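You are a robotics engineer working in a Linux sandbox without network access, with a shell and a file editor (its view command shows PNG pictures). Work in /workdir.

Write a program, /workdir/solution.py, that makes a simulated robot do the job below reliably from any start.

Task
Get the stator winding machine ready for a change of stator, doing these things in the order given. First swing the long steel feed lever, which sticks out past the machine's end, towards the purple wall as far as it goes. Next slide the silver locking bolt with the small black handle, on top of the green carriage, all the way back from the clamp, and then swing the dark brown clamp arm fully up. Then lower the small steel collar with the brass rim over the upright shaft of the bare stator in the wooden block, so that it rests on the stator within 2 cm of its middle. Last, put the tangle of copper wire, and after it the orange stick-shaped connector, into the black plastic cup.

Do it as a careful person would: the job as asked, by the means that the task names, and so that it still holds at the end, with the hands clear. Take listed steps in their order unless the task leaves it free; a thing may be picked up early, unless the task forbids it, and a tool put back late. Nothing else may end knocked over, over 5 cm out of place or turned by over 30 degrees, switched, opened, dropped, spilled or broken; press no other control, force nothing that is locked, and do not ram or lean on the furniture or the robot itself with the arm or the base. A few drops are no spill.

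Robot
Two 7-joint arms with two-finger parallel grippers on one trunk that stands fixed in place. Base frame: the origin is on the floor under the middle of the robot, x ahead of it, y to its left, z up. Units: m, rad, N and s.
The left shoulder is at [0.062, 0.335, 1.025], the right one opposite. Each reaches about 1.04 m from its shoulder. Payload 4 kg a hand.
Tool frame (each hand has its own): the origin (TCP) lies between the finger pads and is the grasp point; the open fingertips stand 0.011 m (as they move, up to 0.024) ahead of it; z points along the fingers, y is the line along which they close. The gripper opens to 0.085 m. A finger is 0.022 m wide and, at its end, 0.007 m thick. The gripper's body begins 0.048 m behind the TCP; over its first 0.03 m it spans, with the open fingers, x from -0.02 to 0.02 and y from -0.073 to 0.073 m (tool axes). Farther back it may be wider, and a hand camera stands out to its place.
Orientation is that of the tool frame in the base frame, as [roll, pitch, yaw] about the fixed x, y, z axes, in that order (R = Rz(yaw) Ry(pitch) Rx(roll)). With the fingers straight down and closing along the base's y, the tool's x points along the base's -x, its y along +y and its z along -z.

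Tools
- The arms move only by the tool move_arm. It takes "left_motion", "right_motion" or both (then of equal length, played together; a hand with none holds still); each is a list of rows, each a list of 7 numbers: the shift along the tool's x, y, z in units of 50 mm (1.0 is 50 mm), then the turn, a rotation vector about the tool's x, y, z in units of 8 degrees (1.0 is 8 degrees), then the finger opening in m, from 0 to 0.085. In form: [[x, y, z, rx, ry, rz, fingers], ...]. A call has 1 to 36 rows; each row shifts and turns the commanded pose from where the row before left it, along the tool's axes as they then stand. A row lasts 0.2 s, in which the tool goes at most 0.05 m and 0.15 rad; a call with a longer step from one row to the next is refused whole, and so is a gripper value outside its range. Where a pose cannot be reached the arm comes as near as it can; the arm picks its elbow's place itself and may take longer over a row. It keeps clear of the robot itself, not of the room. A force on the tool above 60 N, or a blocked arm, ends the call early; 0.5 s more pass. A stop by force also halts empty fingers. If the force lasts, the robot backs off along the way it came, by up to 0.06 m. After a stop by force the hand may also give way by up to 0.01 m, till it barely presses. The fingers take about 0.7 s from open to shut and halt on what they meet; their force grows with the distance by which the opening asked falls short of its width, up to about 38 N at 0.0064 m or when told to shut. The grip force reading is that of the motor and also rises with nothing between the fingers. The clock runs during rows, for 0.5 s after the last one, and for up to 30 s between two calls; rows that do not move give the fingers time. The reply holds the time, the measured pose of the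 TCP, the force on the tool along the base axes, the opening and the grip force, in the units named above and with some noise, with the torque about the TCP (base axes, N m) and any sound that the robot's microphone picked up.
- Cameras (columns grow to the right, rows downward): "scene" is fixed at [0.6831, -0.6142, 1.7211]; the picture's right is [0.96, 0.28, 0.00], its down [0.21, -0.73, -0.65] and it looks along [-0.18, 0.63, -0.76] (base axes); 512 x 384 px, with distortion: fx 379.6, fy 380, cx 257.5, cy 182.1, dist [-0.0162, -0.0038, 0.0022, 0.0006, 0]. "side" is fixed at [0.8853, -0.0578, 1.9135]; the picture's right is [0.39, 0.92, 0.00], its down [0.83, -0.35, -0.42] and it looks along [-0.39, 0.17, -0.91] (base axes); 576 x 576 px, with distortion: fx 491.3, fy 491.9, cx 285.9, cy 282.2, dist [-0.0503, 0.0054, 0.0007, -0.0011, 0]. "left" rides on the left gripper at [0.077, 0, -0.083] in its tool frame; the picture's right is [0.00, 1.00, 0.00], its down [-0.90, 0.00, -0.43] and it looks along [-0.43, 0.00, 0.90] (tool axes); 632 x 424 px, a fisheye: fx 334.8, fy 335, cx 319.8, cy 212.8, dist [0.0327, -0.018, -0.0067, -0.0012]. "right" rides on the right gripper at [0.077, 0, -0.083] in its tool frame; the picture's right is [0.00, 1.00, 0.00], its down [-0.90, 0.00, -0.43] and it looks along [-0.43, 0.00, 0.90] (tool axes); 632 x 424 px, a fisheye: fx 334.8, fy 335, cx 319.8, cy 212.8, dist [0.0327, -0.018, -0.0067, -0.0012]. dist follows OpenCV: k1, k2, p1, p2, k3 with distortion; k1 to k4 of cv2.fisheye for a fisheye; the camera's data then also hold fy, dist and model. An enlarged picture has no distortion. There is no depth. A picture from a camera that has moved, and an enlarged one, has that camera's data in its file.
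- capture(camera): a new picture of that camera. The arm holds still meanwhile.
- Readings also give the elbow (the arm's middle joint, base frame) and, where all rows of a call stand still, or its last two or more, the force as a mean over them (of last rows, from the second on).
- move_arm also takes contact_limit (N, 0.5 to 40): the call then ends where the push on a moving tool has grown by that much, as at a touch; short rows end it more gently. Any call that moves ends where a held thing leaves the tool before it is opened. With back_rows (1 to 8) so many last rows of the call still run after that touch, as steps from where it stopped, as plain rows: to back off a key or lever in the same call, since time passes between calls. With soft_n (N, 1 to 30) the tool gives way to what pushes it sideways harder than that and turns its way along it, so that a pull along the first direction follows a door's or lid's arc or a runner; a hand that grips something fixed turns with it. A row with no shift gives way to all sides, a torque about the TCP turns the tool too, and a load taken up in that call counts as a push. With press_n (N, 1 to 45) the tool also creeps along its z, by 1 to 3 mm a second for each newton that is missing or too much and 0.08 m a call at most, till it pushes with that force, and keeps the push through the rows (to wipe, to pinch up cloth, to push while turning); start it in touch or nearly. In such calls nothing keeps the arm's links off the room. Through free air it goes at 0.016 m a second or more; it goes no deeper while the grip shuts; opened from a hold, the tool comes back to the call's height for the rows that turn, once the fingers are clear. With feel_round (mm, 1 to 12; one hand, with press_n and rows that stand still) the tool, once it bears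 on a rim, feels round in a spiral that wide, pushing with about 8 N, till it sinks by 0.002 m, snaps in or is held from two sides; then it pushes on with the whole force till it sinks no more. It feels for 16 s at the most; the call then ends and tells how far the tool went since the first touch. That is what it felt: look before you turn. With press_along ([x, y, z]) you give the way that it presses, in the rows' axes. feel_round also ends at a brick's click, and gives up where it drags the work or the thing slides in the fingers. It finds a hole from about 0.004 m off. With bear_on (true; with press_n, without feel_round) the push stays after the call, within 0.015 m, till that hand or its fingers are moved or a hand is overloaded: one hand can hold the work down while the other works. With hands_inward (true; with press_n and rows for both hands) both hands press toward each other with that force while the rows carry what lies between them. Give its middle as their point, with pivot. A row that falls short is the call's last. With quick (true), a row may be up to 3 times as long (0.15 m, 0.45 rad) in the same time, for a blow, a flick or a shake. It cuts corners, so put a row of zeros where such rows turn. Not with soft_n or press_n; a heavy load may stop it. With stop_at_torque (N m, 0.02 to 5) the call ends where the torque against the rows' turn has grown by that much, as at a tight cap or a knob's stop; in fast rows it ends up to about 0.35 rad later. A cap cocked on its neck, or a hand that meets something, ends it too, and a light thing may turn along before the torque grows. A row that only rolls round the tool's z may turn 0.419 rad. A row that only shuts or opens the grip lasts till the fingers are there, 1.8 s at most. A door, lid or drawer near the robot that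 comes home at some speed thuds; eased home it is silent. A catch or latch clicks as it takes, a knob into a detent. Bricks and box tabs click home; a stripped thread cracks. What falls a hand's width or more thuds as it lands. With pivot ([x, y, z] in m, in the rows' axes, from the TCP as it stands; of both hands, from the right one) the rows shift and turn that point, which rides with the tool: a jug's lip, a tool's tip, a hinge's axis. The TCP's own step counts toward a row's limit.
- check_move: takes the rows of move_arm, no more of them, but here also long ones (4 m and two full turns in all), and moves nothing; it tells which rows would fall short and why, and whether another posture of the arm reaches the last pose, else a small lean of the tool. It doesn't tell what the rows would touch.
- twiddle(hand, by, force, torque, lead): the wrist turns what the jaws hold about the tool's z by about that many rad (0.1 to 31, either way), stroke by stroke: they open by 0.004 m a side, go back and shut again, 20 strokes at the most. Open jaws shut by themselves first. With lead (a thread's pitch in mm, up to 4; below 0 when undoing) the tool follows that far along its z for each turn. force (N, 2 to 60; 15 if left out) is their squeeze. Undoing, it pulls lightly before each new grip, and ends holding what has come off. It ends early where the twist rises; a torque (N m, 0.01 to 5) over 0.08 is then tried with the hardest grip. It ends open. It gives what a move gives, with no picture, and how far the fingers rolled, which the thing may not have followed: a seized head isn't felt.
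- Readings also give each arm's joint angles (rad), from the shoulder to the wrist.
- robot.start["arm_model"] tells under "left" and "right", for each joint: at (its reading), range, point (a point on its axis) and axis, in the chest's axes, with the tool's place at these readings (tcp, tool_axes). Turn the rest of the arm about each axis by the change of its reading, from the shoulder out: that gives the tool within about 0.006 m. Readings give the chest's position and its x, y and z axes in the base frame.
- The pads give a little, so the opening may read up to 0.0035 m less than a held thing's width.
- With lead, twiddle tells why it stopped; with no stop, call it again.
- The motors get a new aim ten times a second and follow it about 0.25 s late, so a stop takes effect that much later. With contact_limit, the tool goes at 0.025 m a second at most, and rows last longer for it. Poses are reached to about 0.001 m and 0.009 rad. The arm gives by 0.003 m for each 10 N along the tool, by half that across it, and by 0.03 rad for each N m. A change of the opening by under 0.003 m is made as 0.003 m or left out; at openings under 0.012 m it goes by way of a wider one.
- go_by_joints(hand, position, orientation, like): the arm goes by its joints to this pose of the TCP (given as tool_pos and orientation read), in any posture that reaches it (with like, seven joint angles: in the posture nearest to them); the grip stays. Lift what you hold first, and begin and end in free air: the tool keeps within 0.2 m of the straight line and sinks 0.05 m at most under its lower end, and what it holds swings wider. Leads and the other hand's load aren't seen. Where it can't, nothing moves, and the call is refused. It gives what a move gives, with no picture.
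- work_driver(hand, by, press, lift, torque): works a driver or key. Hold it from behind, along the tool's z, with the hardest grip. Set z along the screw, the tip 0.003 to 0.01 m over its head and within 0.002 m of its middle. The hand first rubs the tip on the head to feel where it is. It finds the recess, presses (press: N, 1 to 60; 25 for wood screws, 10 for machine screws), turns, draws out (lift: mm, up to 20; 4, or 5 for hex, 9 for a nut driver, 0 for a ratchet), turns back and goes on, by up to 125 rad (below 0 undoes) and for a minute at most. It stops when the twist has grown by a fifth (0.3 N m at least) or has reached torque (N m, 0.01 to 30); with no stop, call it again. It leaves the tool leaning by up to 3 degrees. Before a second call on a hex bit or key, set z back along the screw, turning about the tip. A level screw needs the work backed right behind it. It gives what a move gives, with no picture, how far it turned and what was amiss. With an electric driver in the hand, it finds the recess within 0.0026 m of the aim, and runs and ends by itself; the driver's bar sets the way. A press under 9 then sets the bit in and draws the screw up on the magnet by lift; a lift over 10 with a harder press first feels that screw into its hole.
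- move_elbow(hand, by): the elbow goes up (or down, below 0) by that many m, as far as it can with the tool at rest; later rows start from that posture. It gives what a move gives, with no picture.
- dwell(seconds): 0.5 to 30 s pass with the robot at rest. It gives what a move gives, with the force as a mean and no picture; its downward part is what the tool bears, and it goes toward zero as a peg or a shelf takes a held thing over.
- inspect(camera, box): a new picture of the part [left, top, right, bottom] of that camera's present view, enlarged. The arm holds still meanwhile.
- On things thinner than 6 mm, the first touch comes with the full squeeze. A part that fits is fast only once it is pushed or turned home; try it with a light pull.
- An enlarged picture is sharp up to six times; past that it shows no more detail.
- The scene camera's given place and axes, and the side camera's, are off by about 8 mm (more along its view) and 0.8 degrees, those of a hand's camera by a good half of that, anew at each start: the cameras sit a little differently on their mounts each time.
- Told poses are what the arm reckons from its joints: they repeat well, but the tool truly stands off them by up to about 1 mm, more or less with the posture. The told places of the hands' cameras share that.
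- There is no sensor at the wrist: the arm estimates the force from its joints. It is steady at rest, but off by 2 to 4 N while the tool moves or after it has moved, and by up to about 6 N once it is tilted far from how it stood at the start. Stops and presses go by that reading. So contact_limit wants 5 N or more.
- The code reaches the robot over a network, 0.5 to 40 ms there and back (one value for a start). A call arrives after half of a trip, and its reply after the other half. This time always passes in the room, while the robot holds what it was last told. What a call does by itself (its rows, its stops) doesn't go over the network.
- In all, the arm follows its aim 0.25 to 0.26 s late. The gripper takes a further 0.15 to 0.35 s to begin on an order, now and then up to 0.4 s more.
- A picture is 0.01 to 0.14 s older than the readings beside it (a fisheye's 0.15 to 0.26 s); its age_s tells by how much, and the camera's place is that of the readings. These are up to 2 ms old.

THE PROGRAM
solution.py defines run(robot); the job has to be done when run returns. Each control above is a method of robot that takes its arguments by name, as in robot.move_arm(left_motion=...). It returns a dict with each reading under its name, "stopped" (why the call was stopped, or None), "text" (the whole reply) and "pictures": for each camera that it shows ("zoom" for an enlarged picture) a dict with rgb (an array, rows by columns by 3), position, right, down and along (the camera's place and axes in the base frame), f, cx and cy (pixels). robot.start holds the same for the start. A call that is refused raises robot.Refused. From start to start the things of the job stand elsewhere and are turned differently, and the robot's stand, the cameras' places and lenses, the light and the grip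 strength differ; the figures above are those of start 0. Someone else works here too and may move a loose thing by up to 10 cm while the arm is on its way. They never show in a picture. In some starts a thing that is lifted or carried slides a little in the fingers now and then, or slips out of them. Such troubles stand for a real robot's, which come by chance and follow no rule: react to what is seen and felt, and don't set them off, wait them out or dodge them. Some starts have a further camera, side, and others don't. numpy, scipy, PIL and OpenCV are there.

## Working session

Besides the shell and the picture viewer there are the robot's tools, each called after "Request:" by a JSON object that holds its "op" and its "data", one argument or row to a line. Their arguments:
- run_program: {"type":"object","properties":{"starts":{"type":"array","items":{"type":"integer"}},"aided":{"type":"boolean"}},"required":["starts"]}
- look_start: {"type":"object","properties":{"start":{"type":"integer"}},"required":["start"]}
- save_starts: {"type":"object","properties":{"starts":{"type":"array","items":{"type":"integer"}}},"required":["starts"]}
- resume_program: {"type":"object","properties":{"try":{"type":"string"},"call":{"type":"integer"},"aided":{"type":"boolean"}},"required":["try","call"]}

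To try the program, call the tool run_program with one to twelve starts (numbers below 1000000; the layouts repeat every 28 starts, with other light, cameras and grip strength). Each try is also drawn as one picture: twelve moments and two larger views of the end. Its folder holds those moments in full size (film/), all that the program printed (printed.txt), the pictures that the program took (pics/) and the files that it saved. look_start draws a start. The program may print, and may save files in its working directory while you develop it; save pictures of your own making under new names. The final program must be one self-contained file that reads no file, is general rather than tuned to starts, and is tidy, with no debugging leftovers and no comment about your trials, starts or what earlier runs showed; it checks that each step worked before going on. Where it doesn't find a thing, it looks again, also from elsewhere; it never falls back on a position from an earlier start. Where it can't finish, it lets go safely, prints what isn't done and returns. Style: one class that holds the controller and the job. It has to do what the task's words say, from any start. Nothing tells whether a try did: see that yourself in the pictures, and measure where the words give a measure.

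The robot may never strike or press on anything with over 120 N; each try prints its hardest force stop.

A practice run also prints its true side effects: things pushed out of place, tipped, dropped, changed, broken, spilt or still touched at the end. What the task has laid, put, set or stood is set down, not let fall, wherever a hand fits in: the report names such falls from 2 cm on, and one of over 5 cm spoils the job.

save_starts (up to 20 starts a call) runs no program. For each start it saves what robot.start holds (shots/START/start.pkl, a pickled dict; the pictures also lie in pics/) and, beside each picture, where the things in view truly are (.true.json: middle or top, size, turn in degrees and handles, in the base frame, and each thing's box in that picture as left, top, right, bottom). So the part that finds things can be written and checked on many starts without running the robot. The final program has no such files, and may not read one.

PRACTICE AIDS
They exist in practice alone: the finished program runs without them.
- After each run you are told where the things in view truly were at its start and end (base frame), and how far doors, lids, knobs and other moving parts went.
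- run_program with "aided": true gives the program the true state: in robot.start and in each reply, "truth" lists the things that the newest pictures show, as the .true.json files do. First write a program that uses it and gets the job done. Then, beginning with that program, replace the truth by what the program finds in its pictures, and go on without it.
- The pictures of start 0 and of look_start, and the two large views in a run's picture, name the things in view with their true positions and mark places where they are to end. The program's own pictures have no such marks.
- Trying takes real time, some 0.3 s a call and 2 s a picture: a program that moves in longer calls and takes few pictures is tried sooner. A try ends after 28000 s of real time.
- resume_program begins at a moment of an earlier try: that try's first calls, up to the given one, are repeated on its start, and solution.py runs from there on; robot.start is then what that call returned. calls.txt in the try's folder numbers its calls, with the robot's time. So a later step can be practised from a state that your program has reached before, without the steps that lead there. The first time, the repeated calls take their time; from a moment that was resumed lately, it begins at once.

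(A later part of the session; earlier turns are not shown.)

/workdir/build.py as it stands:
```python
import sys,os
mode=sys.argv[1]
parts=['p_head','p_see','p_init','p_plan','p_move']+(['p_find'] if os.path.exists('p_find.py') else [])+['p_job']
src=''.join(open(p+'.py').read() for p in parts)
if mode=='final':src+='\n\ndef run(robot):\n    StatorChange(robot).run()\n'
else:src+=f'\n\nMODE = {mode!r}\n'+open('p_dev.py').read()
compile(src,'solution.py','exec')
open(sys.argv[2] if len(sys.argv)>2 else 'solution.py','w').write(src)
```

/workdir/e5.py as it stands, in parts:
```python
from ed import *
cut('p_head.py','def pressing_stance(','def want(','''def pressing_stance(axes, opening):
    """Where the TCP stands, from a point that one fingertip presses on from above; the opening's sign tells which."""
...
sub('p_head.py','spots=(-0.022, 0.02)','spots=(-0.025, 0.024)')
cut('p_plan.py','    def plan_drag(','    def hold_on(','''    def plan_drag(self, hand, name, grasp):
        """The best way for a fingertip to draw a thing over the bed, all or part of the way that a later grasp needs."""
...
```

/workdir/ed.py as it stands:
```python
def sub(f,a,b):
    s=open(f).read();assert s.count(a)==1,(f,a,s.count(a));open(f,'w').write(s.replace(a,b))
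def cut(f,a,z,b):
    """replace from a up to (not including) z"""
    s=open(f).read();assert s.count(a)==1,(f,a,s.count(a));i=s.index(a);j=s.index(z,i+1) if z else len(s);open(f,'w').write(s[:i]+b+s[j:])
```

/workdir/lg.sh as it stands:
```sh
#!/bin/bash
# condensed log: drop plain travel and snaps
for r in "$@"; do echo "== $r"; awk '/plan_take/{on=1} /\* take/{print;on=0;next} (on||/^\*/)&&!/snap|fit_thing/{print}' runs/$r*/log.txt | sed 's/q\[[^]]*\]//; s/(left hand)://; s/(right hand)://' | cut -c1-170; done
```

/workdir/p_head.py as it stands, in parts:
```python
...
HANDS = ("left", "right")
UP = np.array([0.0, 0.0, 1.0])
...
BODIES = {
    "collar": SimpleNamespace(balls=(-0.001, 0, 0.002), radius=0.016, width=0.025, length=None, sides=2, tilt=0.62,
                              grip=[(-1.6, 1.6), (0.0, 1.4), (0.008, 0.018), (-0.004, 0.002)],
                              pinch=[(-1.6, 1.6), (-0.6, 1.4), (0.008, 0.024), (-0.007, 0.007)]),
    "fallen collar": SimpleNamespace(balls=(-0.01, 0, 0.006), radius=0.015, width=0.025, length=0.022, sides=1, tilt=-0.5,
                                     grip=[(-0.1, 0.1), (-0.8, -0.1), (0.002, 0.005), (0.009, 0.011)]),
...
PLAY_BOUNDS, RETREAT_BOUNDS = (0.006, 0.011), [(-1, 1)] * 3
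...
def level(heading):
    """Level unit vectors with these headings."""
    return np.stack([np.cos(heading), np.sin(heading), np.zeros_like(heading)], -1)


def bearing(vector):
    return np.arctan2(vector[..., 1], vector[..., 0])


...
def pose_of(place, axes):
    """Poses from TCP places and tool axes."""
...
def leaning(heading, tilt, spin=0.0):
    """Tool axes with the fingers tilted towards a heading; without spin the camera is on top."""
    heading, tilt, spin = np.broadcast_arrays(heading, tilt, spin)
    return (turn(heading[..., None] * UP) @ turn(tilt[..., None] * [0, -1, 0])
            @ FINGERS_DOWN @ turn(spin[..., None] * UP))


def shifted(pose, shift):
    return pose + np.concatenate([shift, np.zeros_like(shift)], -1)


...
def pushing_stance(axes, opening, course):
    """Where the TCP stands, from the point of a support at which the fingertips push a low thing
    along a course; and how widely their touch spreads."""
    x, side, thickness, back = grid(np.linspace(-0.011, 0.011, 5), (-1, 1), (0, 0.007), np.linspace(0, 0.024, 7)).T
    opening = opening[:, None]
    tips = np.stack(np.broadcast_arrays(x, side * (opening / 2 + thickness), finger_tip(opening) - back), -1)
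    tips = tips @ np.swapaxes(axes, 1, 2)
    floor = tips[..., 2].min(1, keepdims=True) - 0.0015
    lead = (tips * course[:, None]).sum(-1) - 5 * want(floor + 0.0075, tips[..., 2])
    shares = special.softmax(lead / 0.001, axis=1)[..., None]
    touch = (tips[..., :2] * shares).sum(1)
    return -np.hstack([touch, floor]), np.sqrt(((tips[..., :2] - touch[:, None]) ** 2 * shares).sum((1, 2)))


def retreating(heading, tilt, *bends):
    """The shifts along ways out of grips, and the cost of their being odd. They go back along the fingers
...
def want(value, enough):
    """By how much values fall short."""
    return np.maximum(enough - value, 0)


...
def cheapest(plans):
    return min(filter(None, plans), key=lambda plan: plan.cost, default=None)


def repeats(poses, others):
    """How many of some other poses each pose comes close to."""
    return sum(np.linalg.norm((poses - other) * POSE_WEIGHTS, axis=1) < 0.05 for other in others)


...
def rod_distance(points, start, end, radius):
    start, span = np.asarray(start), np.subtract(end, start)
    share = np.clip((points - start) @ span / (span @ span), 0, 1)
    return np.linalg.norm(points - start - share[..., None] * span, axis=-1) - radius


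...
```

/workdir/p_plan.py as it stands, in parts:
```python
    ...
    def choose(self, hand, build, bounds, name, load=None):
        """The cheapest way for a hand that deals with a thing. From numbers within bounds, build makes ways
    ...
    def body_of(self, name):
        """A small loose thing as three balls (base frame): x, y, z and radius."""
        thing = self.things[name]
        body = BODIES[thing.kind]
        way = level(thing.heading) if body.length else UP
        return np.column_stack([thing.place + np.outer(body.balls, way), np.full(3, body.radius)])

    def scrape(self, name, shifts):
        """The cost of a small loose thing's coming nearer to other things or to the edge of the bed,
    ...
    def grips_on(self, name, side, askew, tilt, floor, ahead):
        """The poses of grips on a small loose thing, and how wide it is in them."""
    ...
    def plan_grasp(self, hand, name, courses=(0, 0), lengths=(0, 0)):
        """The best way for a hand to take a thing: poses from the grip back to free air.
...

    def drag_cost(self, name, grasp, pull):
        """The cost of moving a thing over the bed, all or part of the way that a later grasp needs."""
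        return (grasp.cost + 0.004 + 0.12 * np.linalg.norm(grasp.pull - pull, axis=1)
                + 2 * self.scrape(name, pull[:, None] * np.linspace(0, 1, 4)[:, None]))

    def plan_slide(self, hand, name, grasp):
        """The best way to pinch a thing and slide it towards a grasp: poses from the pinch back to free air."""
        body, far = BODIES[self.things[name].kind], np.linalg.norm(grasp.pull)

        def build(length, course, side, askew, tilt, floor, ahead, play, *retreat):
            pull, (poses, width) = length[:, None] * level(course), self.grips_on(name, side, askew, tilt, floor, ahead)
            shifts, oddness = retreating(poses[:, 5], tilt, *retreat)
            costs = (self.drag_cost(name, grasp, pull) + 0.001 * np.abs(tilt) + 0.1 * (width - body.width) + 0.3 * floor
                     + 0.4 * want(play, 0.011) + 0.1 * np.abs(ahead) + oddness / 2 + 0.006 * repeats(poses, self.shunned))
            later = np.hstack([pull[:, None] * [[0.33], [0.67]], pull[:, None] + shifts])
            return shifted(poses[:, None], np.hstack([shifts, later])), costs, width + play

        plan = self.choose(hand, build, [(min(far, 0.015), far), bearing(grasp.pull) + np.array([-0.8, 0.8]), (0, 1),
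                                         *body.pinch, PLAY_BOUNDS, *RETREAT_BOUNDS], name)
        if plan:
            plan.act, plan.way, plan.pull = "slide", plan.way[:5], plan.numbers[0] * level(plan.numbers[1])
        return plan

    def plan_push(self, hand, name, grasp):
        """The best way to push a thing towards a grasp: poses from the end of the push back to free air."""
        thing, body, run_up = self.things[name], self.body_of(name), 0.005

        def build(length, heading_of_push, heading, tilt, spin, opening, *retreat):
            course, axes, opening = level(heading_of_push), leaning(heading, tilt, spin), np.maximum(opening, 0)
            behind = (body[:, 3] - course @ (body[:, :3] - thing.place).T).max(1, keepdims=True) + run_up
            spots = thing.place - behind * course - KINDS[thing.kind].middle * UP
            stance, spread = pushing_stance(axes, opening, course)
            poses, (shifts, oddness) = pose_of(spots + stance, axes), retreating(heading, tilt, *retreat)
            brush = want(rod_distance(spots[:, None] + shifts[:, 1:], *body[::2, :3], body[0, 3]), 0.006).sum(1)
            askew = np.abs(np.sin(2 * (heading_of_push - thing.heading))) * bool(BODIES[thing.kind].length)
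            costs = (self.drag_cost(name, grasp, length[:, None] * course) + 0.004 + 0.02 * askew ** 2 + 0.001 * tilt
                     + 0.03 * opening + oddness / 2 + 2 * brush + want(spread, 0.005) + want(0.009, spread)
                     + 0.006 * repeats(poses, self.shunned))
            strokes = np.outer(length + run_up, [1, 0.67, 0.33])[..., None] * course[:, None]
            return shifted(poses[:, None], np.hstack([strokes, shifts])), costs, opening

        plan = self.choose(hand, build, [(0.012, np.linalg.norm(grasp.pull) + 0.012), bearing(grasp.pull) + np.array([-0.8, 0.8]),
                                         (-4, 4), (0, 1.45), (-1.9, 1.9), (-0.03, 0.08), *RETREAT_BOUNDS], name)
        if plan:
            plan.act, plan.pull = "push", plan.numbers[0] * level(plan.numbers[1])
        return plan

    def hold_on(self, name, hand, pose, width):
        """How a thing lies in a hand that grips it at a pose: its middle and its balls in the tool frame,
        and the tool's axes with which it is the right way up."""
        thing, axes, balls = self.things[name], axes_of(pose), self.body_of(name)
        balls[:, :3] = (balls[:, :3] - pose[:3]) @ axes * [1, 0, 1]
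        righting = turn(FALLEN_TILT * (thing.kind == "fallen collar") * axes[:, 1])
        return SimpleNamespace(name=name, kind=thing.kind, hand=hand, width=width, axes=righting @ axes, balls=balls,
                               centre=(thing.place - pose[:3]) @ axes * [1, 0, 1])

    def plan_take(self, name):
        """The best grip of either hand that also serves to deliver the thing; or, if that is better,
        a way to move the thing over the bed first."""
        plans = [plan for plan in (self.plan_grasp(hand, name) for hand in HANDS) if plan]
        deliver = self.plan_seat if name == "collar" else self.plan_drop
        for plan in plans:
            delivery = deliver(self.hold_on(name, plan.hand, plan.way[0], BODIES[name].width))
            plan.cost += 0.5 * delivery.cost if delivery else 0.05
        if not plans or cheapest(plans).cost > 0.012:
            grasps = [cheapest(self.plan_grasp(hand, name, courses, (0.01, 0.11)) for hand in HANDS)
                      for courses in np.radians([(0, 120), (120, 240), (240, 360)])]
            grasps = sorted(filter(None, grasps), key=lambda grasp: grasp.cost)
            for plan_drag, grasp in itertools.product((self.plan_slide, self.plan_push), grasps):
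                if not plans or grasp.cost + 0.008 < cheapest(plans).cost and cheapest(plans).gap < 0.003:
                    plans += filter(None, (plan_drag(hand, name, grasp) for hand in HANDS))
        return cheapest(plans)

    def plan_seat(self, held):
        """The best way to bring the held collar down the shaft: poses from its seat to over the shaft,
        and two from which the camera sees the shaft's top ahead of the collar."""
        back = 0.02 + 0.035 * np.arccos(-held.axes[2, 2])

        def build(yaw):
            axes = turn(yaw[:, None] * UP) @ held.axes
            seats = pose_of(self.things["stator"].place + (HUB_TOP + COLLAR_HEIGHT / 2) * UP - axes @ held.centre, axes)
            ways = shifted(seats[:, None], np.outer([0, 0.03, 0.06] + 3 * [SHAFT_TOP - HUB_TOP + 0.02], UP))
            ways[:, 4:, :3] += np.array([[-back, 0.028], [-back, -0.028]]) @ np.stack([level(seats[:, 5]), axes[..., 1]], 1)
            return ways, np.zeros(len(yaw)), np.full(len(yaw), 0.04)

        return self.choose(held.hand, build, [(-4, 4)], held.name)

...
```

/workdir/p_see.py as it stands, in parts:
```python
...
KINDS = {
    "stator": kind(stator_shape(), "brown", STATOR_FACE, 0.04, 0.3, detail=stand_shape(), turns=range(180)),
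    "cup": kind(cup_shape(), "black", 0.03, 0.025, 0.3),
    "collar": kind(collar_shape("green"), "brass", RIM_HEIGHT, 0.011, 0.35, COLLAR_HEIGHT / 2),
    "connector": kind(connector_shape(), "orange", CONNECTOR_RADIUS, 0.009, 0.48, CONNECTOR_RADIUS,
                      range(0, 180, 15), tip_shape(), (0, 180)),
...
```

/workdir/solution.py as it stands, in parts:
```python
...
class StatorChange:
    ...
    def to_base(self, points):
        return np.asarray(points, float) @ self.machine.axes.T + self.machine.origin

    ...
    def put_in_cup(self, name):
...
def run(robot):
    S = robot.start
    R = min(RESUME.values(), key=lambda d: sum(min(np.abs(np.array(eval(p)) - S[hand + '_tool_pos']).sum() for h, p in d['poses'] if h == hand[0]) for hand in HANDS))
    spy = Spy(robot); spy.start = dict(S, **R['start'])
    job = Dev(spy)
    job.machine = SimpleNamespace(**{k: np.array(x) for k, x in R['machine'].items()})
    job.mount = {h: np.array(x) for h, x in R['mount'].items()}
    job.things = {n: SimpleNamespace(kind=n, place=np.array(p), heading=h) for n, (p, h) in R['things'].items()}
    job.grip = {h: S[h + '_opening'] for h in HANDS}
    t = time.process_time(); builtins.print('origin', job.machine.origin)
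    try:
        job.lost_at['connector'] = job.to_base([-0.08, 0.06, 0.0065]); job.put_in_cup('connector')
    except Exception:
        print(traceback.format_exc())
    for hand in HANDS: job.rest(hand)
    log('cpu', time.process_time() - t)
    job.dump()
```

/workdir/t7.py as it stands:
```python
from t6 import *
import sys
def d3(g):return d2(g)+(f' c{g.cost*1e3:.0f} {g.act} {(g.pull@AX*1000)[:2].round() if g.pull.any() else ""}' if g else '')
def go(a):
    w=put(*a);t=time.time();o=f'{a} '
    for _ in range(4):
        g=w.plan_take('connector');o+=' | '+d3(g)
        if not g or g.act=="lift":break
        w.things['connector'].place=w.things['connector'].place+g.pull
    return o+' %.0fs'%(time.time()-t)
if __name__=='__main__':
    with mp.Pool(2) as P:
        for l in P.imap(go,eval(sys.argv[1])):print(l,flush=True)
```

```bash
cd /workdir && python3 - <<'EOF'
from ed import *
cut('p_plan.py','    def drag_cost','    def hold_on','''    def plan_slide(self, hand, name, grasp):
        """The best way to pinch a thing and slide it all or part of the way that a later grasp needs:
        poses from the pinch back to free air."""
        body, far = BODIES[self.things[name].kind], np.linalg.norm(grasp.pull)

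        def build(length, course, side, askew, tilt, floor, ahead, play, *retreat):
            pulls = (length[:, None] * level(course))[:, None] * np.linspace(0, 1, 4)[:, None]
            poses, width = self.grips_on(name, side, askew, tilt, floor, ahead)
            shifts, oddness = retreating(poses[:, 5], tilt, *retreat)
            costs = (grasp.cost + 0.004 + 0.12 * np.linalg.norm(grasp.pull - pulls[:, -1], axis=1) + 2 * self.scrape(name, pulls)
                     + 0.001 * np.abs(tilt) + 0.1 * (width - body.width) + 0.3 * floor + 0.4 * want(play, 0.011)
                     + 0.1 * np.abs(ahead) + oddness / 2 + 0.006 * repeats(poses, self.shunned))
            return shifted(poses[:, None], np.hstack([shifts, pulls[:, 1:-1], pulls[:, -1:] + shifts])), costs, width + play

        plan = self.choose(hand, build, [(min(far, 0.015), far), bearing(grasp.pull) + np.array([-0.8, 0.8]), (0, 1),
                                         *body.pinch, PLAY_BOUNDS, *RETREAT_BOUNDS], name)
        if plan:
            plan.act, plan.way, plan.pull = "slide", plan.way[:5], plan.numbers[0] * level(plan.numbers[1])
        return plan

    def plan_push(self, hand, name, course):
        """The best way to push a thing well along a course: poses from the end of the push back to free air."""
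        thing, body, run_up, longest = self.things[name], self.body_of(name), 0.005, 0.05
        behind = (body[:, 3] - (body[:, :3] - thing.place) @ course).max() + run_up
        spot = thing.place - behind * course - KINDS[thing.kind].middle * UP

        def build(length, heading, tilt, spin, opening, *retreat):
            axes, opening = leaning(heading, tilt, spin), np.maximum(opening, 0)
            stance, spread = pushing_stance(axes, opening, course)
            poses, (shifts, oddness) = pose_of(spot + stance, axes), retreating(heading, tilt, *retreat)
            pulls = np.outer(length, np.linspace(0, 1, 4))[..., None] * course
            brush = want(rod_distance(spot + shifts[:, 1:], *body[::2, :3], body[0, 3]), 0.006).sum(1)
            costs = (0.25 * (longest - length) + 2 * self.scrape(name, pulls) + 0.001 * tilt + 0.03 * opening + oddness / 2
                     + 2 * brush + want(spread, 0.005) + want(0.009, spread) + 0.006 * repeats(poses, self.shunned))
            return shifted(poses[:, None], np.hstack([pulls[:, :0:-1] + run_up * course, shifts])), costs, opening

        plan = self.choose(hand, build, [(0.015, longest), (-4, 4), (0, 1.45), (-1.9, 1.9), (-0.03, 0.08), *RETREAT_BOUNDS], name)
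        if plan:
            plan.act, plan.pull = "push", plan.numbers[0] * course
        return plan

''')
sub('p_head.py',"lead = (tips * course[:, None]).sum(-1) -","lead = tips @ course -")
cut('p_plan.py','    def plan_take','    def plan_seat','''    def plan_pick(self, name):
        """The best grip of either hand that also serves to deliver a thing; or a slide, if that is better."""
        plans = [plan for plan in (self.plan_grasp(hand, name) for hand in HANDS) if plan]
        deliver = self.plan_seat if name == "collar" else self.plan_drop
        for plan in plans:
            delivery = deliver(self.hold_on(name, plan.hand, plan.way[0], BODIES[name].width))
            plan.cost += 0.5 * delivery.cost if delivery else 0.05
        if not plans or cheapest(plans).cost > 0.012:
            grasps = [cheapest(self.plan_grasp(hand, name, courses, (0.01, 0.11)) for hand in HANDS)
                      for courses in np.radians([(0, 120), (120, 240), (240, 360)])]
            for grasp in sorted(filter(None, grasps), key=lambda grasp: grasp.cost):
                if not plans or grasp.cost + 0.008 < cheapest(plans).cost:
                    plans += filter(None, (self.plan_slide(hand, name, grasp) for hand in HANDS))
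        return cheapest(plans)

    def plan_take(self, name):
        """The best next move towards having a thing in hand. Where the fingers hardly get round it, that is a push."""
        plans, thing = [self.plan_pick(name)], self.things[name]
        if not plans[0] or plans[0].cost > 0.035:
            for course in level(thing.heading + np.arange(4) * np.pi / 2):
                push = cheapest(self.plan_push(hand, name, course) for hand in HANDS)
                if push:
                    self.things[name] = SimpleNamespace(kind=thing.kind, place=thing.place + push.pull, heading=thing.heading)
                    then, self.things[name] = self.plan_pick(name), thing
                    push.cost = 0.3 * push.cost + 0.005 + (then.cost if then else np.inf)
                    plans.append(then and push)
        return cheapest(plans)

''')
EOF
time python3 t7.py "[(s,0.005,v) for s in(20,) for v in(0.047,0.06,0.09,0.105,0.12)]+[(17,0.005,0.05)]"
```

```text
(20, 0.005, 0.047)  |      -       62s
(20, 0.005, 0.06)  | r -29/ 6/  25 o25 g0 c56 push [-15.   0.] | l -14/69/   0 o25 g-1 c44 slide [-65.   0.] | l  -9/30/   0 o27 g7 c12 lift  195s
(20, 0.005, 0.09)  | l-122/20/ 102 o45 g4 c42 push [-16.   0.] | r   7/73/   0 o26 g3 c32 slide [-65. -19.] | l  -2/41/   0 o24 g7 c10 lift  149s
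(20, 0.005, 0.105)  | l-116/18/  51 o61 g3 c46 push [-16.   0.] | r  17/82/   0 o30 g0 c36 slide [-64. -30.] | r   0/42/   0 o24 g7 c11 lift  252s
(20, 0.005, 0.12)  | r  28/79/   4 o0 g1 c46 push [17. -0.] | l-135/51/   0 o34 g2 c34 slide [15.  5.] | l-136/44/   0 o33 g4 c27 slide [16.  4.] | l  -1/ 3/   0 o21 g0 c18 lift  185s
(17, 0.005, 0.05)  | r -94/ 6/  88 o30 g-0 c48 push [-22.   0.] | l -29/61/   0 o28 g2 c36 slide [-40.  45.] | r  14/19/   0 o27 g7 c12 lift  137s
real	8m53.570s
user	15m49.251s
sys	0m33.030s
```

```bash
cd /workdir && cat > rs.sh <<'EOF'
#!/bin/bash
python3 res.py $1 "job.lost_at['connector'] = job.to_base([-0.08, 0.06, 0.0065]); job.put_in_cup('connector')"; sed -i "s/for _ in range(14):/for _ in range(${2:-7}):/" solution.py
EOF
chmod +x rs.sh; ./rs.sh 029_start48
```

```text
(no output)
```

Request:
{"op": "resume_program", "data": {
  "try": "029_start48",
  "call": 205,
  "aided": true
}}

```text
start 48: the program ran to its end; ended at 802 s after 159 calls; force stops 0; side effects: none; picture: runs/035_start48/film.png
truly, at the start (base frame, m): feed lever middle [0.6, -0.107, 0.932], turned to 56.0 degrees (shut 0.0, open 56.0); clamp locking bolt middle [0.876, 0.23, 1.04], slid to 0.055 (shut 0.0, open 0.055); shaft clamp middle [0.914, 0.278, 1.025], turned to -0.0 degrees (shut 0.0, open 115.0); shaft spacer collar middle [0.673, 0.083, 0.865], turned 56.0 degrees; bare stator middle [0.542, 0.033, 0.981], turned -45.0 degrees; copper wire wad middle [0.718, 0.245, 0.855], turned -16.0 degrees; canopy black top [0.63, 0.156, 0.854], turned -45.0 degrees; orange lead connector middle [0.609, -0.097, 0.856], turned -45.0 degrees; wooden stator stand middle [0.542, 0.033, 0.9], turned 45.0 degrees; fan canopy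 middle [0.63, 0.156, 0.87], turned -45.0 degrees
truly, at the end (base frame, m): feed lever middle [0.673, -0.193, 0.932], turned to -0.0 degrees (shut 0.0, open 56.0); clamp locking bolt middle [0.788, 0.142, 1.04], slid to 0.0 (shut 0.0, open 0.055); shaft clamp middle [0.828, 0.193, 1.045], turned to 115.0 degrees (shut 0.0, open 115.0); shaft spacer collar middle [0.542, 0.032, 0.993], turned 113.0 degrees; bare stator middle [0.542, 0.033, 0.981], turned -45.0 degrees; copper wire wad middle [0.631, 0.157, 0.859], turned -34.0 degrees; canopy black top [0.63, 0.156, 0.854], turned -45.0 degrees; orange lead connector middle [0.636, 0.156, 0.871], turned 120.0 degrees
truly, parts that move: feed lever turns from 0 (shut) to 56 (open) degrees: 56 at the start, -0 to 56 on the way, -0 at the end; clamp locking bolt slides from 0 (shut) to 55 (open) mm: 55 at the start, 0 to 55 on the way, 0 at the end; shaft clamp turns from 0 (shut) to 115 (open) degrees: -0 at the start, -0 to 115 on the way, 115 at the end; stator slide slides from 0 (shut) to 70 (open) mm: -0 at the start, -0 to -0 on the way, -0 at the end
origin [ 0.7172 -0.0822  0.85  ]
```

```bash
cd /workdir && ./lg.sh 035; ./rs.sh 027_start17
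```

```text
== 035
* find connector True <c[ 0.6527 -0.0157  0.8565] h45 q1.44> TRUE [0.65, -0.02, 0.856] yaw-45.0 tilt90 err[2.7 4.3 0.5] 
* find connector True <c[ 0.653  -0.0155  0.8565] h44 q1.62> TRUE [0.65, -0.02, 0.856] yaw-45.0 tilt90 err[3.  4.5 0.5] 
* plan_take connector <left [0.679, -0.015, 0.88, 0.217, 0.097, 1.33] o0.045 gap0.4 c37.0 push [-0.0209 -0.0203  0.    ]>   
  [16] t431 l n3 [0.6228, 0.0093, 1.0601] F[0.4, -0.7, 0.9] o0.0489 g0.0    
  [17] t435 l n20 [0.653, 0.013, 1.0108] F[1.4, 0.6, 0.6] o0.0489 g0.0    
  [18] t440 l n20 [0.6829, 0.0163, 0.962] F[-0.4, -0.5, -0.7] o0.0489 g0.1    
* confirm connector True  TRUE [0.65, -0.02, 0.856] yaw-45.0 tilt90 err[4.2 3.1 0.5] 
* watch connector True   
  [21] t442 l n3 [0.6831, 0.0165, 0.9617] F[0.1, -0.7, -1.2] o0.0448 g0.0    
  [22] t445 l n2 [0.7015, 0.0074, 0.9088] F[0.8, 0.6, 0.8] o0.0448 g0.0    
* confirm connector False  TRUE [0.65, -0.02, 0.856] yaw-45.0 tilt90 
* watch connector False   
  [25] t448 l n6 [0.6832, 0.0154, 0.9619] F[-0.4, -0.2, -0.4] o0.0448 g0.2    
* take connector False   
* find connector True <c[ 0.653  -0.0175  0.8565] h45 q1.61> TRUE [0.65, -0.02, 0.856] yaw-45.0 tilt90 err[3.  2.5 0.5] 
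* find connector True <c[ 0.6525 -0.017   0.8565] h45 q2.00> TRUE [0.65, -0.02, 0.856] yaw-45.0 tilt90 err[2.5 3.  0.5] 
* plan_take connector <right [0.678, -0.016, 0.88, 0.23, 0.165, 1.155] o0.034 gap0.4 c38.2 push [-0.0158 -0.0158  0.    ]>   
  [40] t504 l n29 [0.4834, 0.4895, 1.2056] F[-0.6, 0.5, 0.0] o0.0448 g0.0    
  [41] t506 r n3 [0.4984, -0.451, 1.2046] F[0.3, 0.3, -1.1] o0.0384 g0.1    
  [42] t510 r n18 [0.7014, 0.0063, 0.9616] F[0.3, -0.4, -0.8] o0.0384 g0.0    
* confirm connector False  TRUE [0.65, -0.02, 0.856] yaw-45.0 tilt90 
* watch connector False   
* take connector False   
* find connector True <c[ 0.6529 -0.0182  0.8565] h45 q1.12> TRUE [0.65, -0.02, 0.856] yaw-45.0 tilt90 err[2.9 1.8 0.5] 
* find connector True <c[ 0.652  -0.0195  0.8565] h45 q1.58> TRUE [0.65, -0.02, 0.856] yaw-45.0 tilt90 err[2.  0.5 0.5] 
* plan_take connector <left [0.69, -0.011, 0.884, 0.375, 0.176, 1.413] o0.061 gap0.9 c39.4 push [-0.0123 -0.0123  0.    ]>   
  [60] t566 l n3 [0.655, 0.1802, 0.9691] F[1.6, -0.9, 1.9] o0.0648 g0.1    
  [61] t570 l n19 [0.6752, 0.09, 1.0192] F[0.3, 1.6, 0.3] o0.0648 g0.1    
  [62] t574 l n19 [0.6959, -0.0013, 0.9619] F[0.8, 0.8, 0.3] o0.0648 g0.1    
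* confirm connector True  TRUE [0.65, -0.02, 0.856] yaw-45.0 tilt90 err[3.8 2.3 0.5] 
* watch connector True   
  [65] t577 l n3 [0.6958, -0.0011, 0.9621] F[1.0, 0.8, 0.1] o0.0608 g0.0    
  [66] t579 l n2 [0.71, 0.0099, 0.9286] F[3.7, -0.5, -3.2] o0.0616 g2.8  stopped in row 2  the force on the tool changed by as much as w  
  [67] t581 l n4 [0.6962, -0.0009, 0.9673] F[0.2, -0.5, 0.6] o0.0608 g0.0    
* take connector False   
* plan_take connector <left [0.682, -0.015, 0.884, 0.035, -0.379, 0.42] o0.045 gap4.0 c40.8 push [-0.0104 -0.0108  0.    ]>   
  [68] t612 l n3 [0.6953, -0.0007, 0.9657] F[0.5, 0.4, 0.3] o0.0489 g0.1    
  [69] t615 l n12 [0.6943, 0.0085, 0.9666] F[0.4, -0.2, 1.1] o0.0489 g0.0    
* watch connector True   
  [72] t618 l n3 [0.694, 0.0095, 0.9663] F[0.6, -0.1, 0.6] o0.0448 g0.2    
  [73] t620 l n2 [0.6949, 0.0038, 0.9132] F[1.3, 0.3, 0.6] o0.0448 g0.1    
* watch connector True   
  [76] t624 l n5 [0.6818, -0.0154, 0.8839] F[0.9, -0.3, 0.0] o0.0448 g0.0    
  [77] t626 l n10 [0.695, 0.0105, 0.9672] F[1.1, -1.2, 1.0] o0.0448 g0.0    
* take connector False   
* find connector True <c[ 0.6418 -0.0275  0.8565] h43 q1.24> TRUE [0.64, -0.031, 0.856] yaw-46.0 tilt90 err[1.8 3.5 0.5] 
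* find connector True <c[ 0.6418 -0.0275  0.8565] h43 q1.24> TRUE [0.64, -0.031, 0.856] yaw-46.0 tilt90 err[1.8 3.5 0.5] 
* plan_take connector <right [0.606, -0.064, 0.872, 0.719, 1.03, 0.962] o0.026 gap3.3 c32.0 slide [-0.0316 -0.0537  0.    ]>   
  [92] t682 l n26 [0.4827, 0.4894, 1.2058] F[1.3, -1.0, -0.3] o0.0448 g0.1    
  [93] t684 r n3 [0.4975, -0.451, 1.2055] F[1.0, 0.2, 0.2] o0.0304 g0.0    
  [94] t688 r n18 [0.5855, -0.1055, 0.9318] F[0.7, -1.9, -1.5] o0.0304 g0.0    
* watch connector True   
  [97] t691 r n3 [0.5854, -0.1054, 0.9324] F[0.8, -1.9, -1.5] o0.0265 g0.1    
  [98] t694 r n2 [0.5904, -0.0869, 0.8818] F[1.6, -1.8, -0.8] o0.0265 g0.0    
* watch connector True   
  [101] t696 r n2 [0.6065, -0.0642, 0.8712] F[0.5, -1.3, -0.9] o0.0265 g0.0    
  [102] t698 r n3 [0.6064, -0.0642, 0.8712] F[1.4, -0.8, -1.7] o0.0088 g35.3    
  [103] t701 r n2 [0.5739, -0.1185, 0.8719] F[2.2, -0.3, -1.7] o0.0088 g35.7    
  [104] t702 r n3 [0.5739, -0.1184, 0.8719] F[2.1, -0.4, -1.7] o0.0265 g0.1    
* slide  None   
  [105] t705 r n9 [0.5532, -0.1593, 0.9332] F[0.7, -1.3, -1.4] o0.0265 g0.1    
* take connector False   
* find connector True <c[ 0.6064 -0.0782  0.8565] h49 q1.45> TRUE [0.604, -0.081, 0.856] yaw-41.0 tilt90 err[2.4 2.8 0.5] 
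* find connector True <c[ 0.6077 -0.0776  0.8565] h49 q1.72> TRUE [0.604, -0.081, 0.856] yaw-41.0 tilt90 err[3.7 3.4 0.5] 
* plan_take connector <right [0.589, -0.1, 0.878, 0.288, 0.358, 0.895] o0.025 gap7.0 c10.5 lift [0. 0. 0.]>   
  [128] t752 l n24 [0.481, 0.4908, 1.2035] F[1.0, 0.5, 1.3] o0.0448 g0.1    
  [129] t754 r n3 [0.4975, -0.4516, 1.2052] F[1.2, 0.8, -0.7] o0.0293 g0.0    
  [130] t757 r n13 [0.584, -0.1046, 0.9624] F[0.2, 0.8, -0.4] o0.0293 g0.0    
* confirm connector True  TRUE [0.604, -0.081, 0.856] yaw-41.0 tilt90 err[4.4 3.8 0.5] 
* watch connector True   
  [133] t759 r n3 [0.584, -0.1049, 0.9625] F[0.3, -0.2, 1.1] o0.0244 g0.0    
  [134] t762 r n2 [0.5846, -0.1051, 0.9069] F[0.3, -0.3, 1.3] o0.0244 g0.0    
* confirm connector True  TRUE [0.604, -0.081, 0.856] yaw-41.0 tilt90 err[4.  3.1 0.5] 
* watch connector True   
  [137] t765 r n2 [0.5896, -0.1001, 0.878] F[0.5, -0.6, 0.0] o0.0244 g0.1    
  [138] t766 r n3 [0.5895, -0.0997, 0.8784] F[0.7, 0.7, 0.2] o0.0132 g35.4    
* grasp connector None   
  [139] t768 r n8 [0.5837, -0.1068, 0.9628] F[0.7, 1.0, -1.4] o0.0132 g35.4    
* holding  True   
* take connector True   
* holding  True   
* confirm cup True  TRUE [0.63, 0.156, 0.87] yaw-45.0 tilt0 err[  1.6   1.1 -20. ] 
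* holding  True   
* confirm cup True  TRUE [0.63, 0.156, 0.87] yaw-45.0 tilt0 err[  1.6   1.1 -20. ] 
* holding  True   
* find connector True <c[0.6402 0.1608 0.8805] h28 q1.15> TRUE [0.636, 0.156, 0.871] yaw120.0 tilt90 err[4.2 4.8 9.5] 
```

Request:
{"op": "resume_program", "data": {
  "try": "027_start17",
  "call": 166,
  "aided": true
}}

```text
start 17: the program ran to its end; ended at 1526 s after 505 calls; force stops 0; side effects: none; picture: runs/036_start17/film.png
truly, at the start (base frame, m): feed lever middle [0.565, -0.213, 0.932], turned to 56.0 degrees (shut 0.0, open 56.0); clamp locking bolt middle [0.841, 0.124, 1.04], slid to 0.055 (shut 0.0, open 0.055); shaft clamp middle [0.879, 0.173, 1.025], turned to -0.0 degrees (shut 0.0, open 115.0); shaft spacer collar middle [0.684, 0.048, 0.865], turned -45.0 degrees; bare stator middle [0.532, -0.048, 0.981], turned -45.0 degrees; copper wire wad middle [0.673, 0.164, 0.855], turned -45.0 degrees; canopy black top [0.62, 0.076, 0.854], turned -45.0 degrees; orange lead connector middle [0.573, -0.202, 0.856], turned -45.0 degrees; wooden stator stand middle [0.532, -0.048, 0.9], turned 45.0 degrees; fan canopy middle [0.62, 0.076, 0.87], turned -45.0 degrees
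truly, at the end (base frame, m): feed lever middle [0.638, -0.299, 0.932], turned to 0.0 degrees (shut 0.0, open 56.0); clamp locking bolt middle [0.753, 0.036, 1.04], slid to 0.0 (shut 0.0, open 0.055); shaft clamp middle [0.793, 0.087, 1.045], turned to 115.0 degrees (shut 0.0, open 115.0); shaft spacer collar middle [0.531, -0.048, 0.993], turned -63.0 degrees; bare stator middle [0.532, -0.048, 0.981], turned -45.0 degrees; copper wire wad middle [0.617, 0.077, 0.859], turned -54.0 degrees; canopy black top [0.62, 0.076, 0.854], turned -45.0 degrees; orange lead connector middle [0.649, -0.137, 0.856], turned -10.0 degrees
truly, parts that move: feed lever turns from 0 (shut) to 56 (open) degrees: 56 at the start, -0 to 56 on the way, 0 at the end; clamp locking bolt slides from 0 (shut) to 55 (open) mm: 55 at the start, 0 to 55 on the way, 0 at the end; shaft clamp turns from 0 (shut) to 115 (open) degrees: -0 at the start, -0 to 115 on the way, 115 at the end; stator slide slides from 0 (shut) to 70 (open) mm: -0 at the start, -0 to -0 on the way, 0 at the end
origin [ 0.6825 -0.187   0.85  ]
Traceback (most recent call last):
  File "solution.py", line 1653, in run
    job.lost_at['connector'] = job.to_base([-0.08, 0.06, 0.0065]); job.put_in_cup('connector')
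                                                                   ~~~~~~~~~~~~~~^^^^^^^^^^^^^
  File "solution.py", line 1522, in put_in_cup
    if self.in_cup(self.whereabouts(name).place):
                   ~~~~~~~~~~~~~~~~^^^^^^
  File "solution.py", line 1228, in whereabouts
    raise RuntimeError(f"the {name} can't be found")
RuntimeError: the connector can't be found
```

```bash
cd /workdir && ./lg.sh 036
```

```text
== 036
* find connector False  TRUE [0.647, -0.142, 0.856] yaw-45.0 tilt90 
* find connector False  TRUE [0.647, -0.142, 0.856] yaw-45.0 tilt90 
* find connector False  TRUE [0.647, -0.142, 0.856] yaw-45.0 tilt90 
* find connector False  TRUE [0.647, -0.142, 0.856] yaw-45.0 tilt90 
* find connector True <c[ 0.6518 -0.1387  0.8565] h232 q1.09> TRUE [0.647, -0.142, 0.856] yaw-45.0 tilt90 err[4.8 3.3 0.5] 
* find connector True <c[ 0.6518 -0.1387  0.8565] h232 q1.09> TRUE [0.647, -0.142, 0.856] yaw-45.0 tilt90 err[4.8 3.3 0.5] 
* plan_take connector None   
* take connector False   
* find connector False  TRUE [0.647, -0.142, 0.856] yaw-45.0 tilt90 
* find connector False  TRUE [0.647, -0.142, 0.856] yaw-45.0 tilt90 
* find connector True <c[ 0.651  -0.1377  0.8565] h45 q1.03> TRUE [0.647, -0.142, 0.856] yaw-45.0 tilt90 err[4.  4.3 0.5] 
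* find connector True <c[ 0.6492 -0.1387  0.8565] h45 q1.24> TRUE [0.647, -0.142, 0.856] yaw-45.0 tilt90 err[2.2 3.3 0.5] 
* plan_take connector <right [0.647, -0.118, 0.877, 0.052, -0.061, 0.678] o0.025 gap0.3 c37.8 push [-0.0199 -0.0199  0.    ]>   
  [75] t517 r n3 [0.6312, -0.1088, 1.01] F[-1.3, -0.1, -1.0] o0.0286 g0.0    
  [76] t521 r n17 [0.6668, -0.0911, 0.9611] F[-0.5, 1.3, 0.0] o0.0286 g0.2    
* watch connector True   
  [79] t523 r n3 [0.6667, -0.091, 0.9612] F[-0.3, 1.4, 0.2] o0.0245 g0.0    
  [80] t526 r n2 [0.6692, -0.0935, 0.9064] F[-0.3, -0.3, -0.8] o0.0245 g0.3    
* watch connector True   
  [83] t530 r n5 [0.6475, -0.1183, 0.8776] F[0.5, -1.4, -0.2] o0.0245 g0.1    
  [84] t533 r n11 [0.667, -0.0896, 0.9617] F[0.5, 0.3, 0.9] o0.0245 g0.0    
* take connector False   
* find connector False  TRUE [0.626, -0.161, 0.856] yaw-49.0 tilt90 
* find connector False  TRUE [0.626, -0.161, 0.856] yaw-49.0 tilt90 
* find connector False  TRUE [0.626, -0.161, 0.856] yaw-49.0 tilt90 
* find connector False  TRUE [0.626, -0.161, 0.856] yaw-49.0 tilt90 
* find connector False  TRUE [0.626, -0.161, 0.856] yaw-49.0 tilt90 
* find connector False  TRUE [0.626, -0.161, 0.856] yaw-49.0 tilt90 
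* find connector False  TRUE [0.626, -0.161, 0.856] yaw-49.0 tilt90 
* find connector False  TRUE [0.626, -0.161, 0.856] yaw-49.0 tilt90 
* find connector False  TRUE [0.626, -0.161, 0.856] yaw-49.0 tilt90 
* find connector False  TRUE [0.626, -0.161, 0.856] yaw-49.0 tilt90 
* find connector False  TRUE [0.626, -0.161, 0.856] yaw-49.0 tilt90 
* find connector False  TRUE [0.626, -0.161, 0.856] yaw-49.0 tilt90 
* find connector True <c[ 0.6287 -0.1573  0.8565] h42 q1.30> TRUE [0.626, -0.161, 0.856] yaw-49.0 tilt90 err[2.7 3.7 0.5] 
* find connector True <c[ 0.6287 -0.1573  0.8565] h42 q1.30> TRUE [0.626, -0.161, 0.856] yaw-49.0 tilt90 err[2.7 3.7 0.5] 
* plan_take connector <left [0.588, -0.189, 0.875, 0.988, 0.419, 0.401] o0.029 gap5.8 c28.3 slide [-0.0466 -0.0264  0.    ]>   
  [186] t784 l n3 [0.5527, -0.1896, 0.9907] F[-3.1, 0.7, 0.6] o0.032 g0.1    
  [187] t787 l n12 [0.5634, -0.1992, 0.9431] F[-1.9, 1.2, 4.7] o0.032 g0.0    
* watch connector True   
  [190] t789 l n3 [0.5633, -0.1991, 0.944] F[-2.0, 1.0, 4.4] o0.0292 g0.1    
  [191] t792 l n2 [0.5633, -0.1988, 0.8885] F[-2.0, -0.9, 3.6] o0.0292 g0.1    
* watch connector True   
  [194] t795 l n2 [0.5882, -0.1885, 0.8749] F[-2.6, 0.6, 3.5] o0.0292 g0.0    
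  [195] t796 l n3 [0.588, -0.1884, 0.8757] F[-2.2, 0.2, 2.8] o0.0 g21.2    
  [196] t798 l n3 [0.588, -0.1884, 0.8757] F[-2.1, 0.2, 2.9] o0.0299 g0.0    
* slide  None   
  [197] t801 l n9 [0.5627, -0.199, 0.9438] F[-0.3, 0.1, 1.5] o0.0299 g0.1    
* take connector False   
* find connector False  TRUE [0.628, -0.157, 0.856] yaw-38.0 tilt90 
* find connector False  TRUE [0.628, -0.157, 0.856] yaw-38.0 tilt90 
* find connector False  TRUE [0.628, -0.157, 0.856] yaw-38.0 tilt90 
* find connector False  TRUE [0.628, -0.157, 0.856] yaw-38.0 tilt90 
* find connector False  TRUE [0.628, -0.157, 0.856] yaw-38.0 tilt90 
* find connector False  TRUE [0.628, -0.157, 0.856] yaw-38.0 tilt90 
* find connector False  TRUE [0.628, -0.157, 0.856] yaw-38.0 tilt90 
* find connector False  TRUE [0.628, -0.157, 0.856] yaw-38.0 tilt90 
* find connector False  TRUE [0.628, -0.157, 0.856] yaw-38.0 tilt90 
* find connector False  TRUE [0.628, -0.157, 0.856] yaw-38.0 tilt90 
* find connector False  TRUE [0.628, -0.157, 0.856] yaw-38.0 tilt90 
* find connector False  TRUE [0.628, -0.157, 0.856] yaw-38.0 tilt90 
* find connector True <c[ 0.6308 -0.1525  0.8565] h51 q1.52> TRUE [0.628, -0.157, 0.856] yaw-38.0 tilt90 err[2.8 4.5 0.5] 
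* find connector True <c[ 0.6308 -0.1525  0.8565] h51 q1.52> TRUE [0.628, -0.157, 0.856] yaw-38.0 tilt90 err[2.8 4.5 0.5] 
* plan_take connector <left [0.595, -0.188, 0.872, 1.152, 0.427, 0.355] o0.033 gap2.0 c33.3 slide [-0.0495 -0.0081  0.    ]>   
  [298] t1027 l n3 [0.5557, -0.1847, 0.9906] F[-1.9, 1.5, 0.2] o0.0367 g0.2    
  [299] t1030 l n12 [0.5701, -0.1974, 0.9355] F[-1.2, 0.8, 1.3] o0.0367 g0.0    
* watch connector True   
  [302] t1032 l n3 [0.5699, -0.1974, 0.9356] F[-1.4, 1.1, 1.3] o0.0326 g0.0    
  [303] t1035 l n2 [0.5688, -0.1971, 0.882] F[-0.5, 0.6, 4.4] o0.0326 g0.1    
* watch connector True   
  [306] t1038 l n2 [0.5951, -0.1879, 0.872] F[-2.7, -1.2, 1.9] o0.0326 g0.0    
  [307] t1040 l n3 [0.5943, -0.1876, 0.872] F[-1.4, -1.1, 1.9] o0.0 g21.3    
  [308] t1042 l n3 [0.5943, -0.1876, 0.872] F[-1.4, -1.1, 1.9] o0.0326 g0.1    
* slide  None   
  [309] t1043 l n6 [0.57, -0.1975, 0.9378] F[-2.6, 1.5, 0.8] o0.0326 g0.2    
* take connector False   
* find connector False  TRUE [0.649, -0.137, 0.856] yaw-10.0 tilt90 
* find connector False  TRUE [0.649, -0.137, 0.856] yaw-10.0 tilt90 
* find connector False  TRUE [0.649, -0.137, 0.856] yaw-10.0 tilt90 
* find connector False  TRUE [0.649, -0.137, 0.856] yaw-10.0 tilt90 
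* find connector True <c[ 0.648  -0.1327  0.8565] h260 q1.08> TRUE [0.649, -0.137, 0.856] yaw-10.0 tilt90 err[-1.   4.3  0.5] 
* find connector False  TRUE [0.649, -0.137, 0.856] yaw-10.0 tilt90 
* find connector False  TRUE [0.649, -0.137, 0.856] yaw-10.0 tilt90 
* find connector False  TRUE [0.649, -0.137, 0.856] yaw-10.0 tilt90 
* find connector False  TRUE [0.649, -0.137, 0.856] yaw-10.0 tilt90 
* find connector False  TRUE [0.649, -0.137, 0.856] yaw-10.0 tilt90 
* find connector False  TRUE [0.649, -0.137, 0.856] yaw-10.0 tilt90 
* find connector False  TRUE [0.649, -0.137, 0.856] yaw-10.0 tilt90 
* find connector False  TRUE [0.649, -0.137, 0.856] yaw-10.0 tilt90 
* find connector True <c[ 0.6498 -0.1325  0.8565] h79 q1.05> TRUE [0.649, -0.137, 0.856] yaw-10.0 tilt90 err[0.8 4.5 0.5] 
* find connector True <c[ 0.6498 -0.1325  0.8565] h79 q1.02> TRUE [0.649, -0.137, 0.856] yaw-10.0 tilt90 err[0.8 4.5 0.5] 
* plan_take connector None   
* take connector False   
* find connector False  TRUE [0.649, -0.137, 0.856] yaw-10.0 tilt90 
* find connector False  TRUE [0.649, -0.137, 0.856] yaw-10.0 tilt90 
* find connector False  TRUE [0.649, -0.137, 0.856] yaw-10.0 tilt90 
* find connector False  TRUE [0.649, -0.137, 0.856] yaw-10.0 tilt90 
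* find connector False  TRUE [0.649, -0.137, 0.856] yaw-10.0 tilt90 
* find connector False  TRUE [0.649, -0.137, 0.856] yaw-10.0 tilt90 
* find connector False  TRUE [0.649, -0.137, 0.856] yaw-10.0 tilt90 
* find connector False  TRUE [0.649, -0.137, 0.856] yaw-10.0 tilt90 
* find connector False  TRUE [0.649, -0.137, 0.856] yaw-10.0 tilt90 
* find connector False  TRUE [0.649, -0.137, 0.856] yaw-10.0 tilt90 
* find connector False  TRUE [0.649, -0.137, 0.856] yaw-10.0 tilt90 
* find connector False  TRUE [0.649, -0.137, 0.856] yaw-10.0 tilt90 
* find connector False  TRUE [0.649, -0.137, 0.856] yaw-10.0 tilt90 
* find connector False  TRUE [0.649, -0.137, 0.856] yaw-10.0 tilt90 
* find connector False  TRUE [0.649, -0.137, 0.856] yaw-10.0 tilt90 
* find connector False  TRUE [0.649, -0.137, 0.856] yaw-10.0 tilt90 
```

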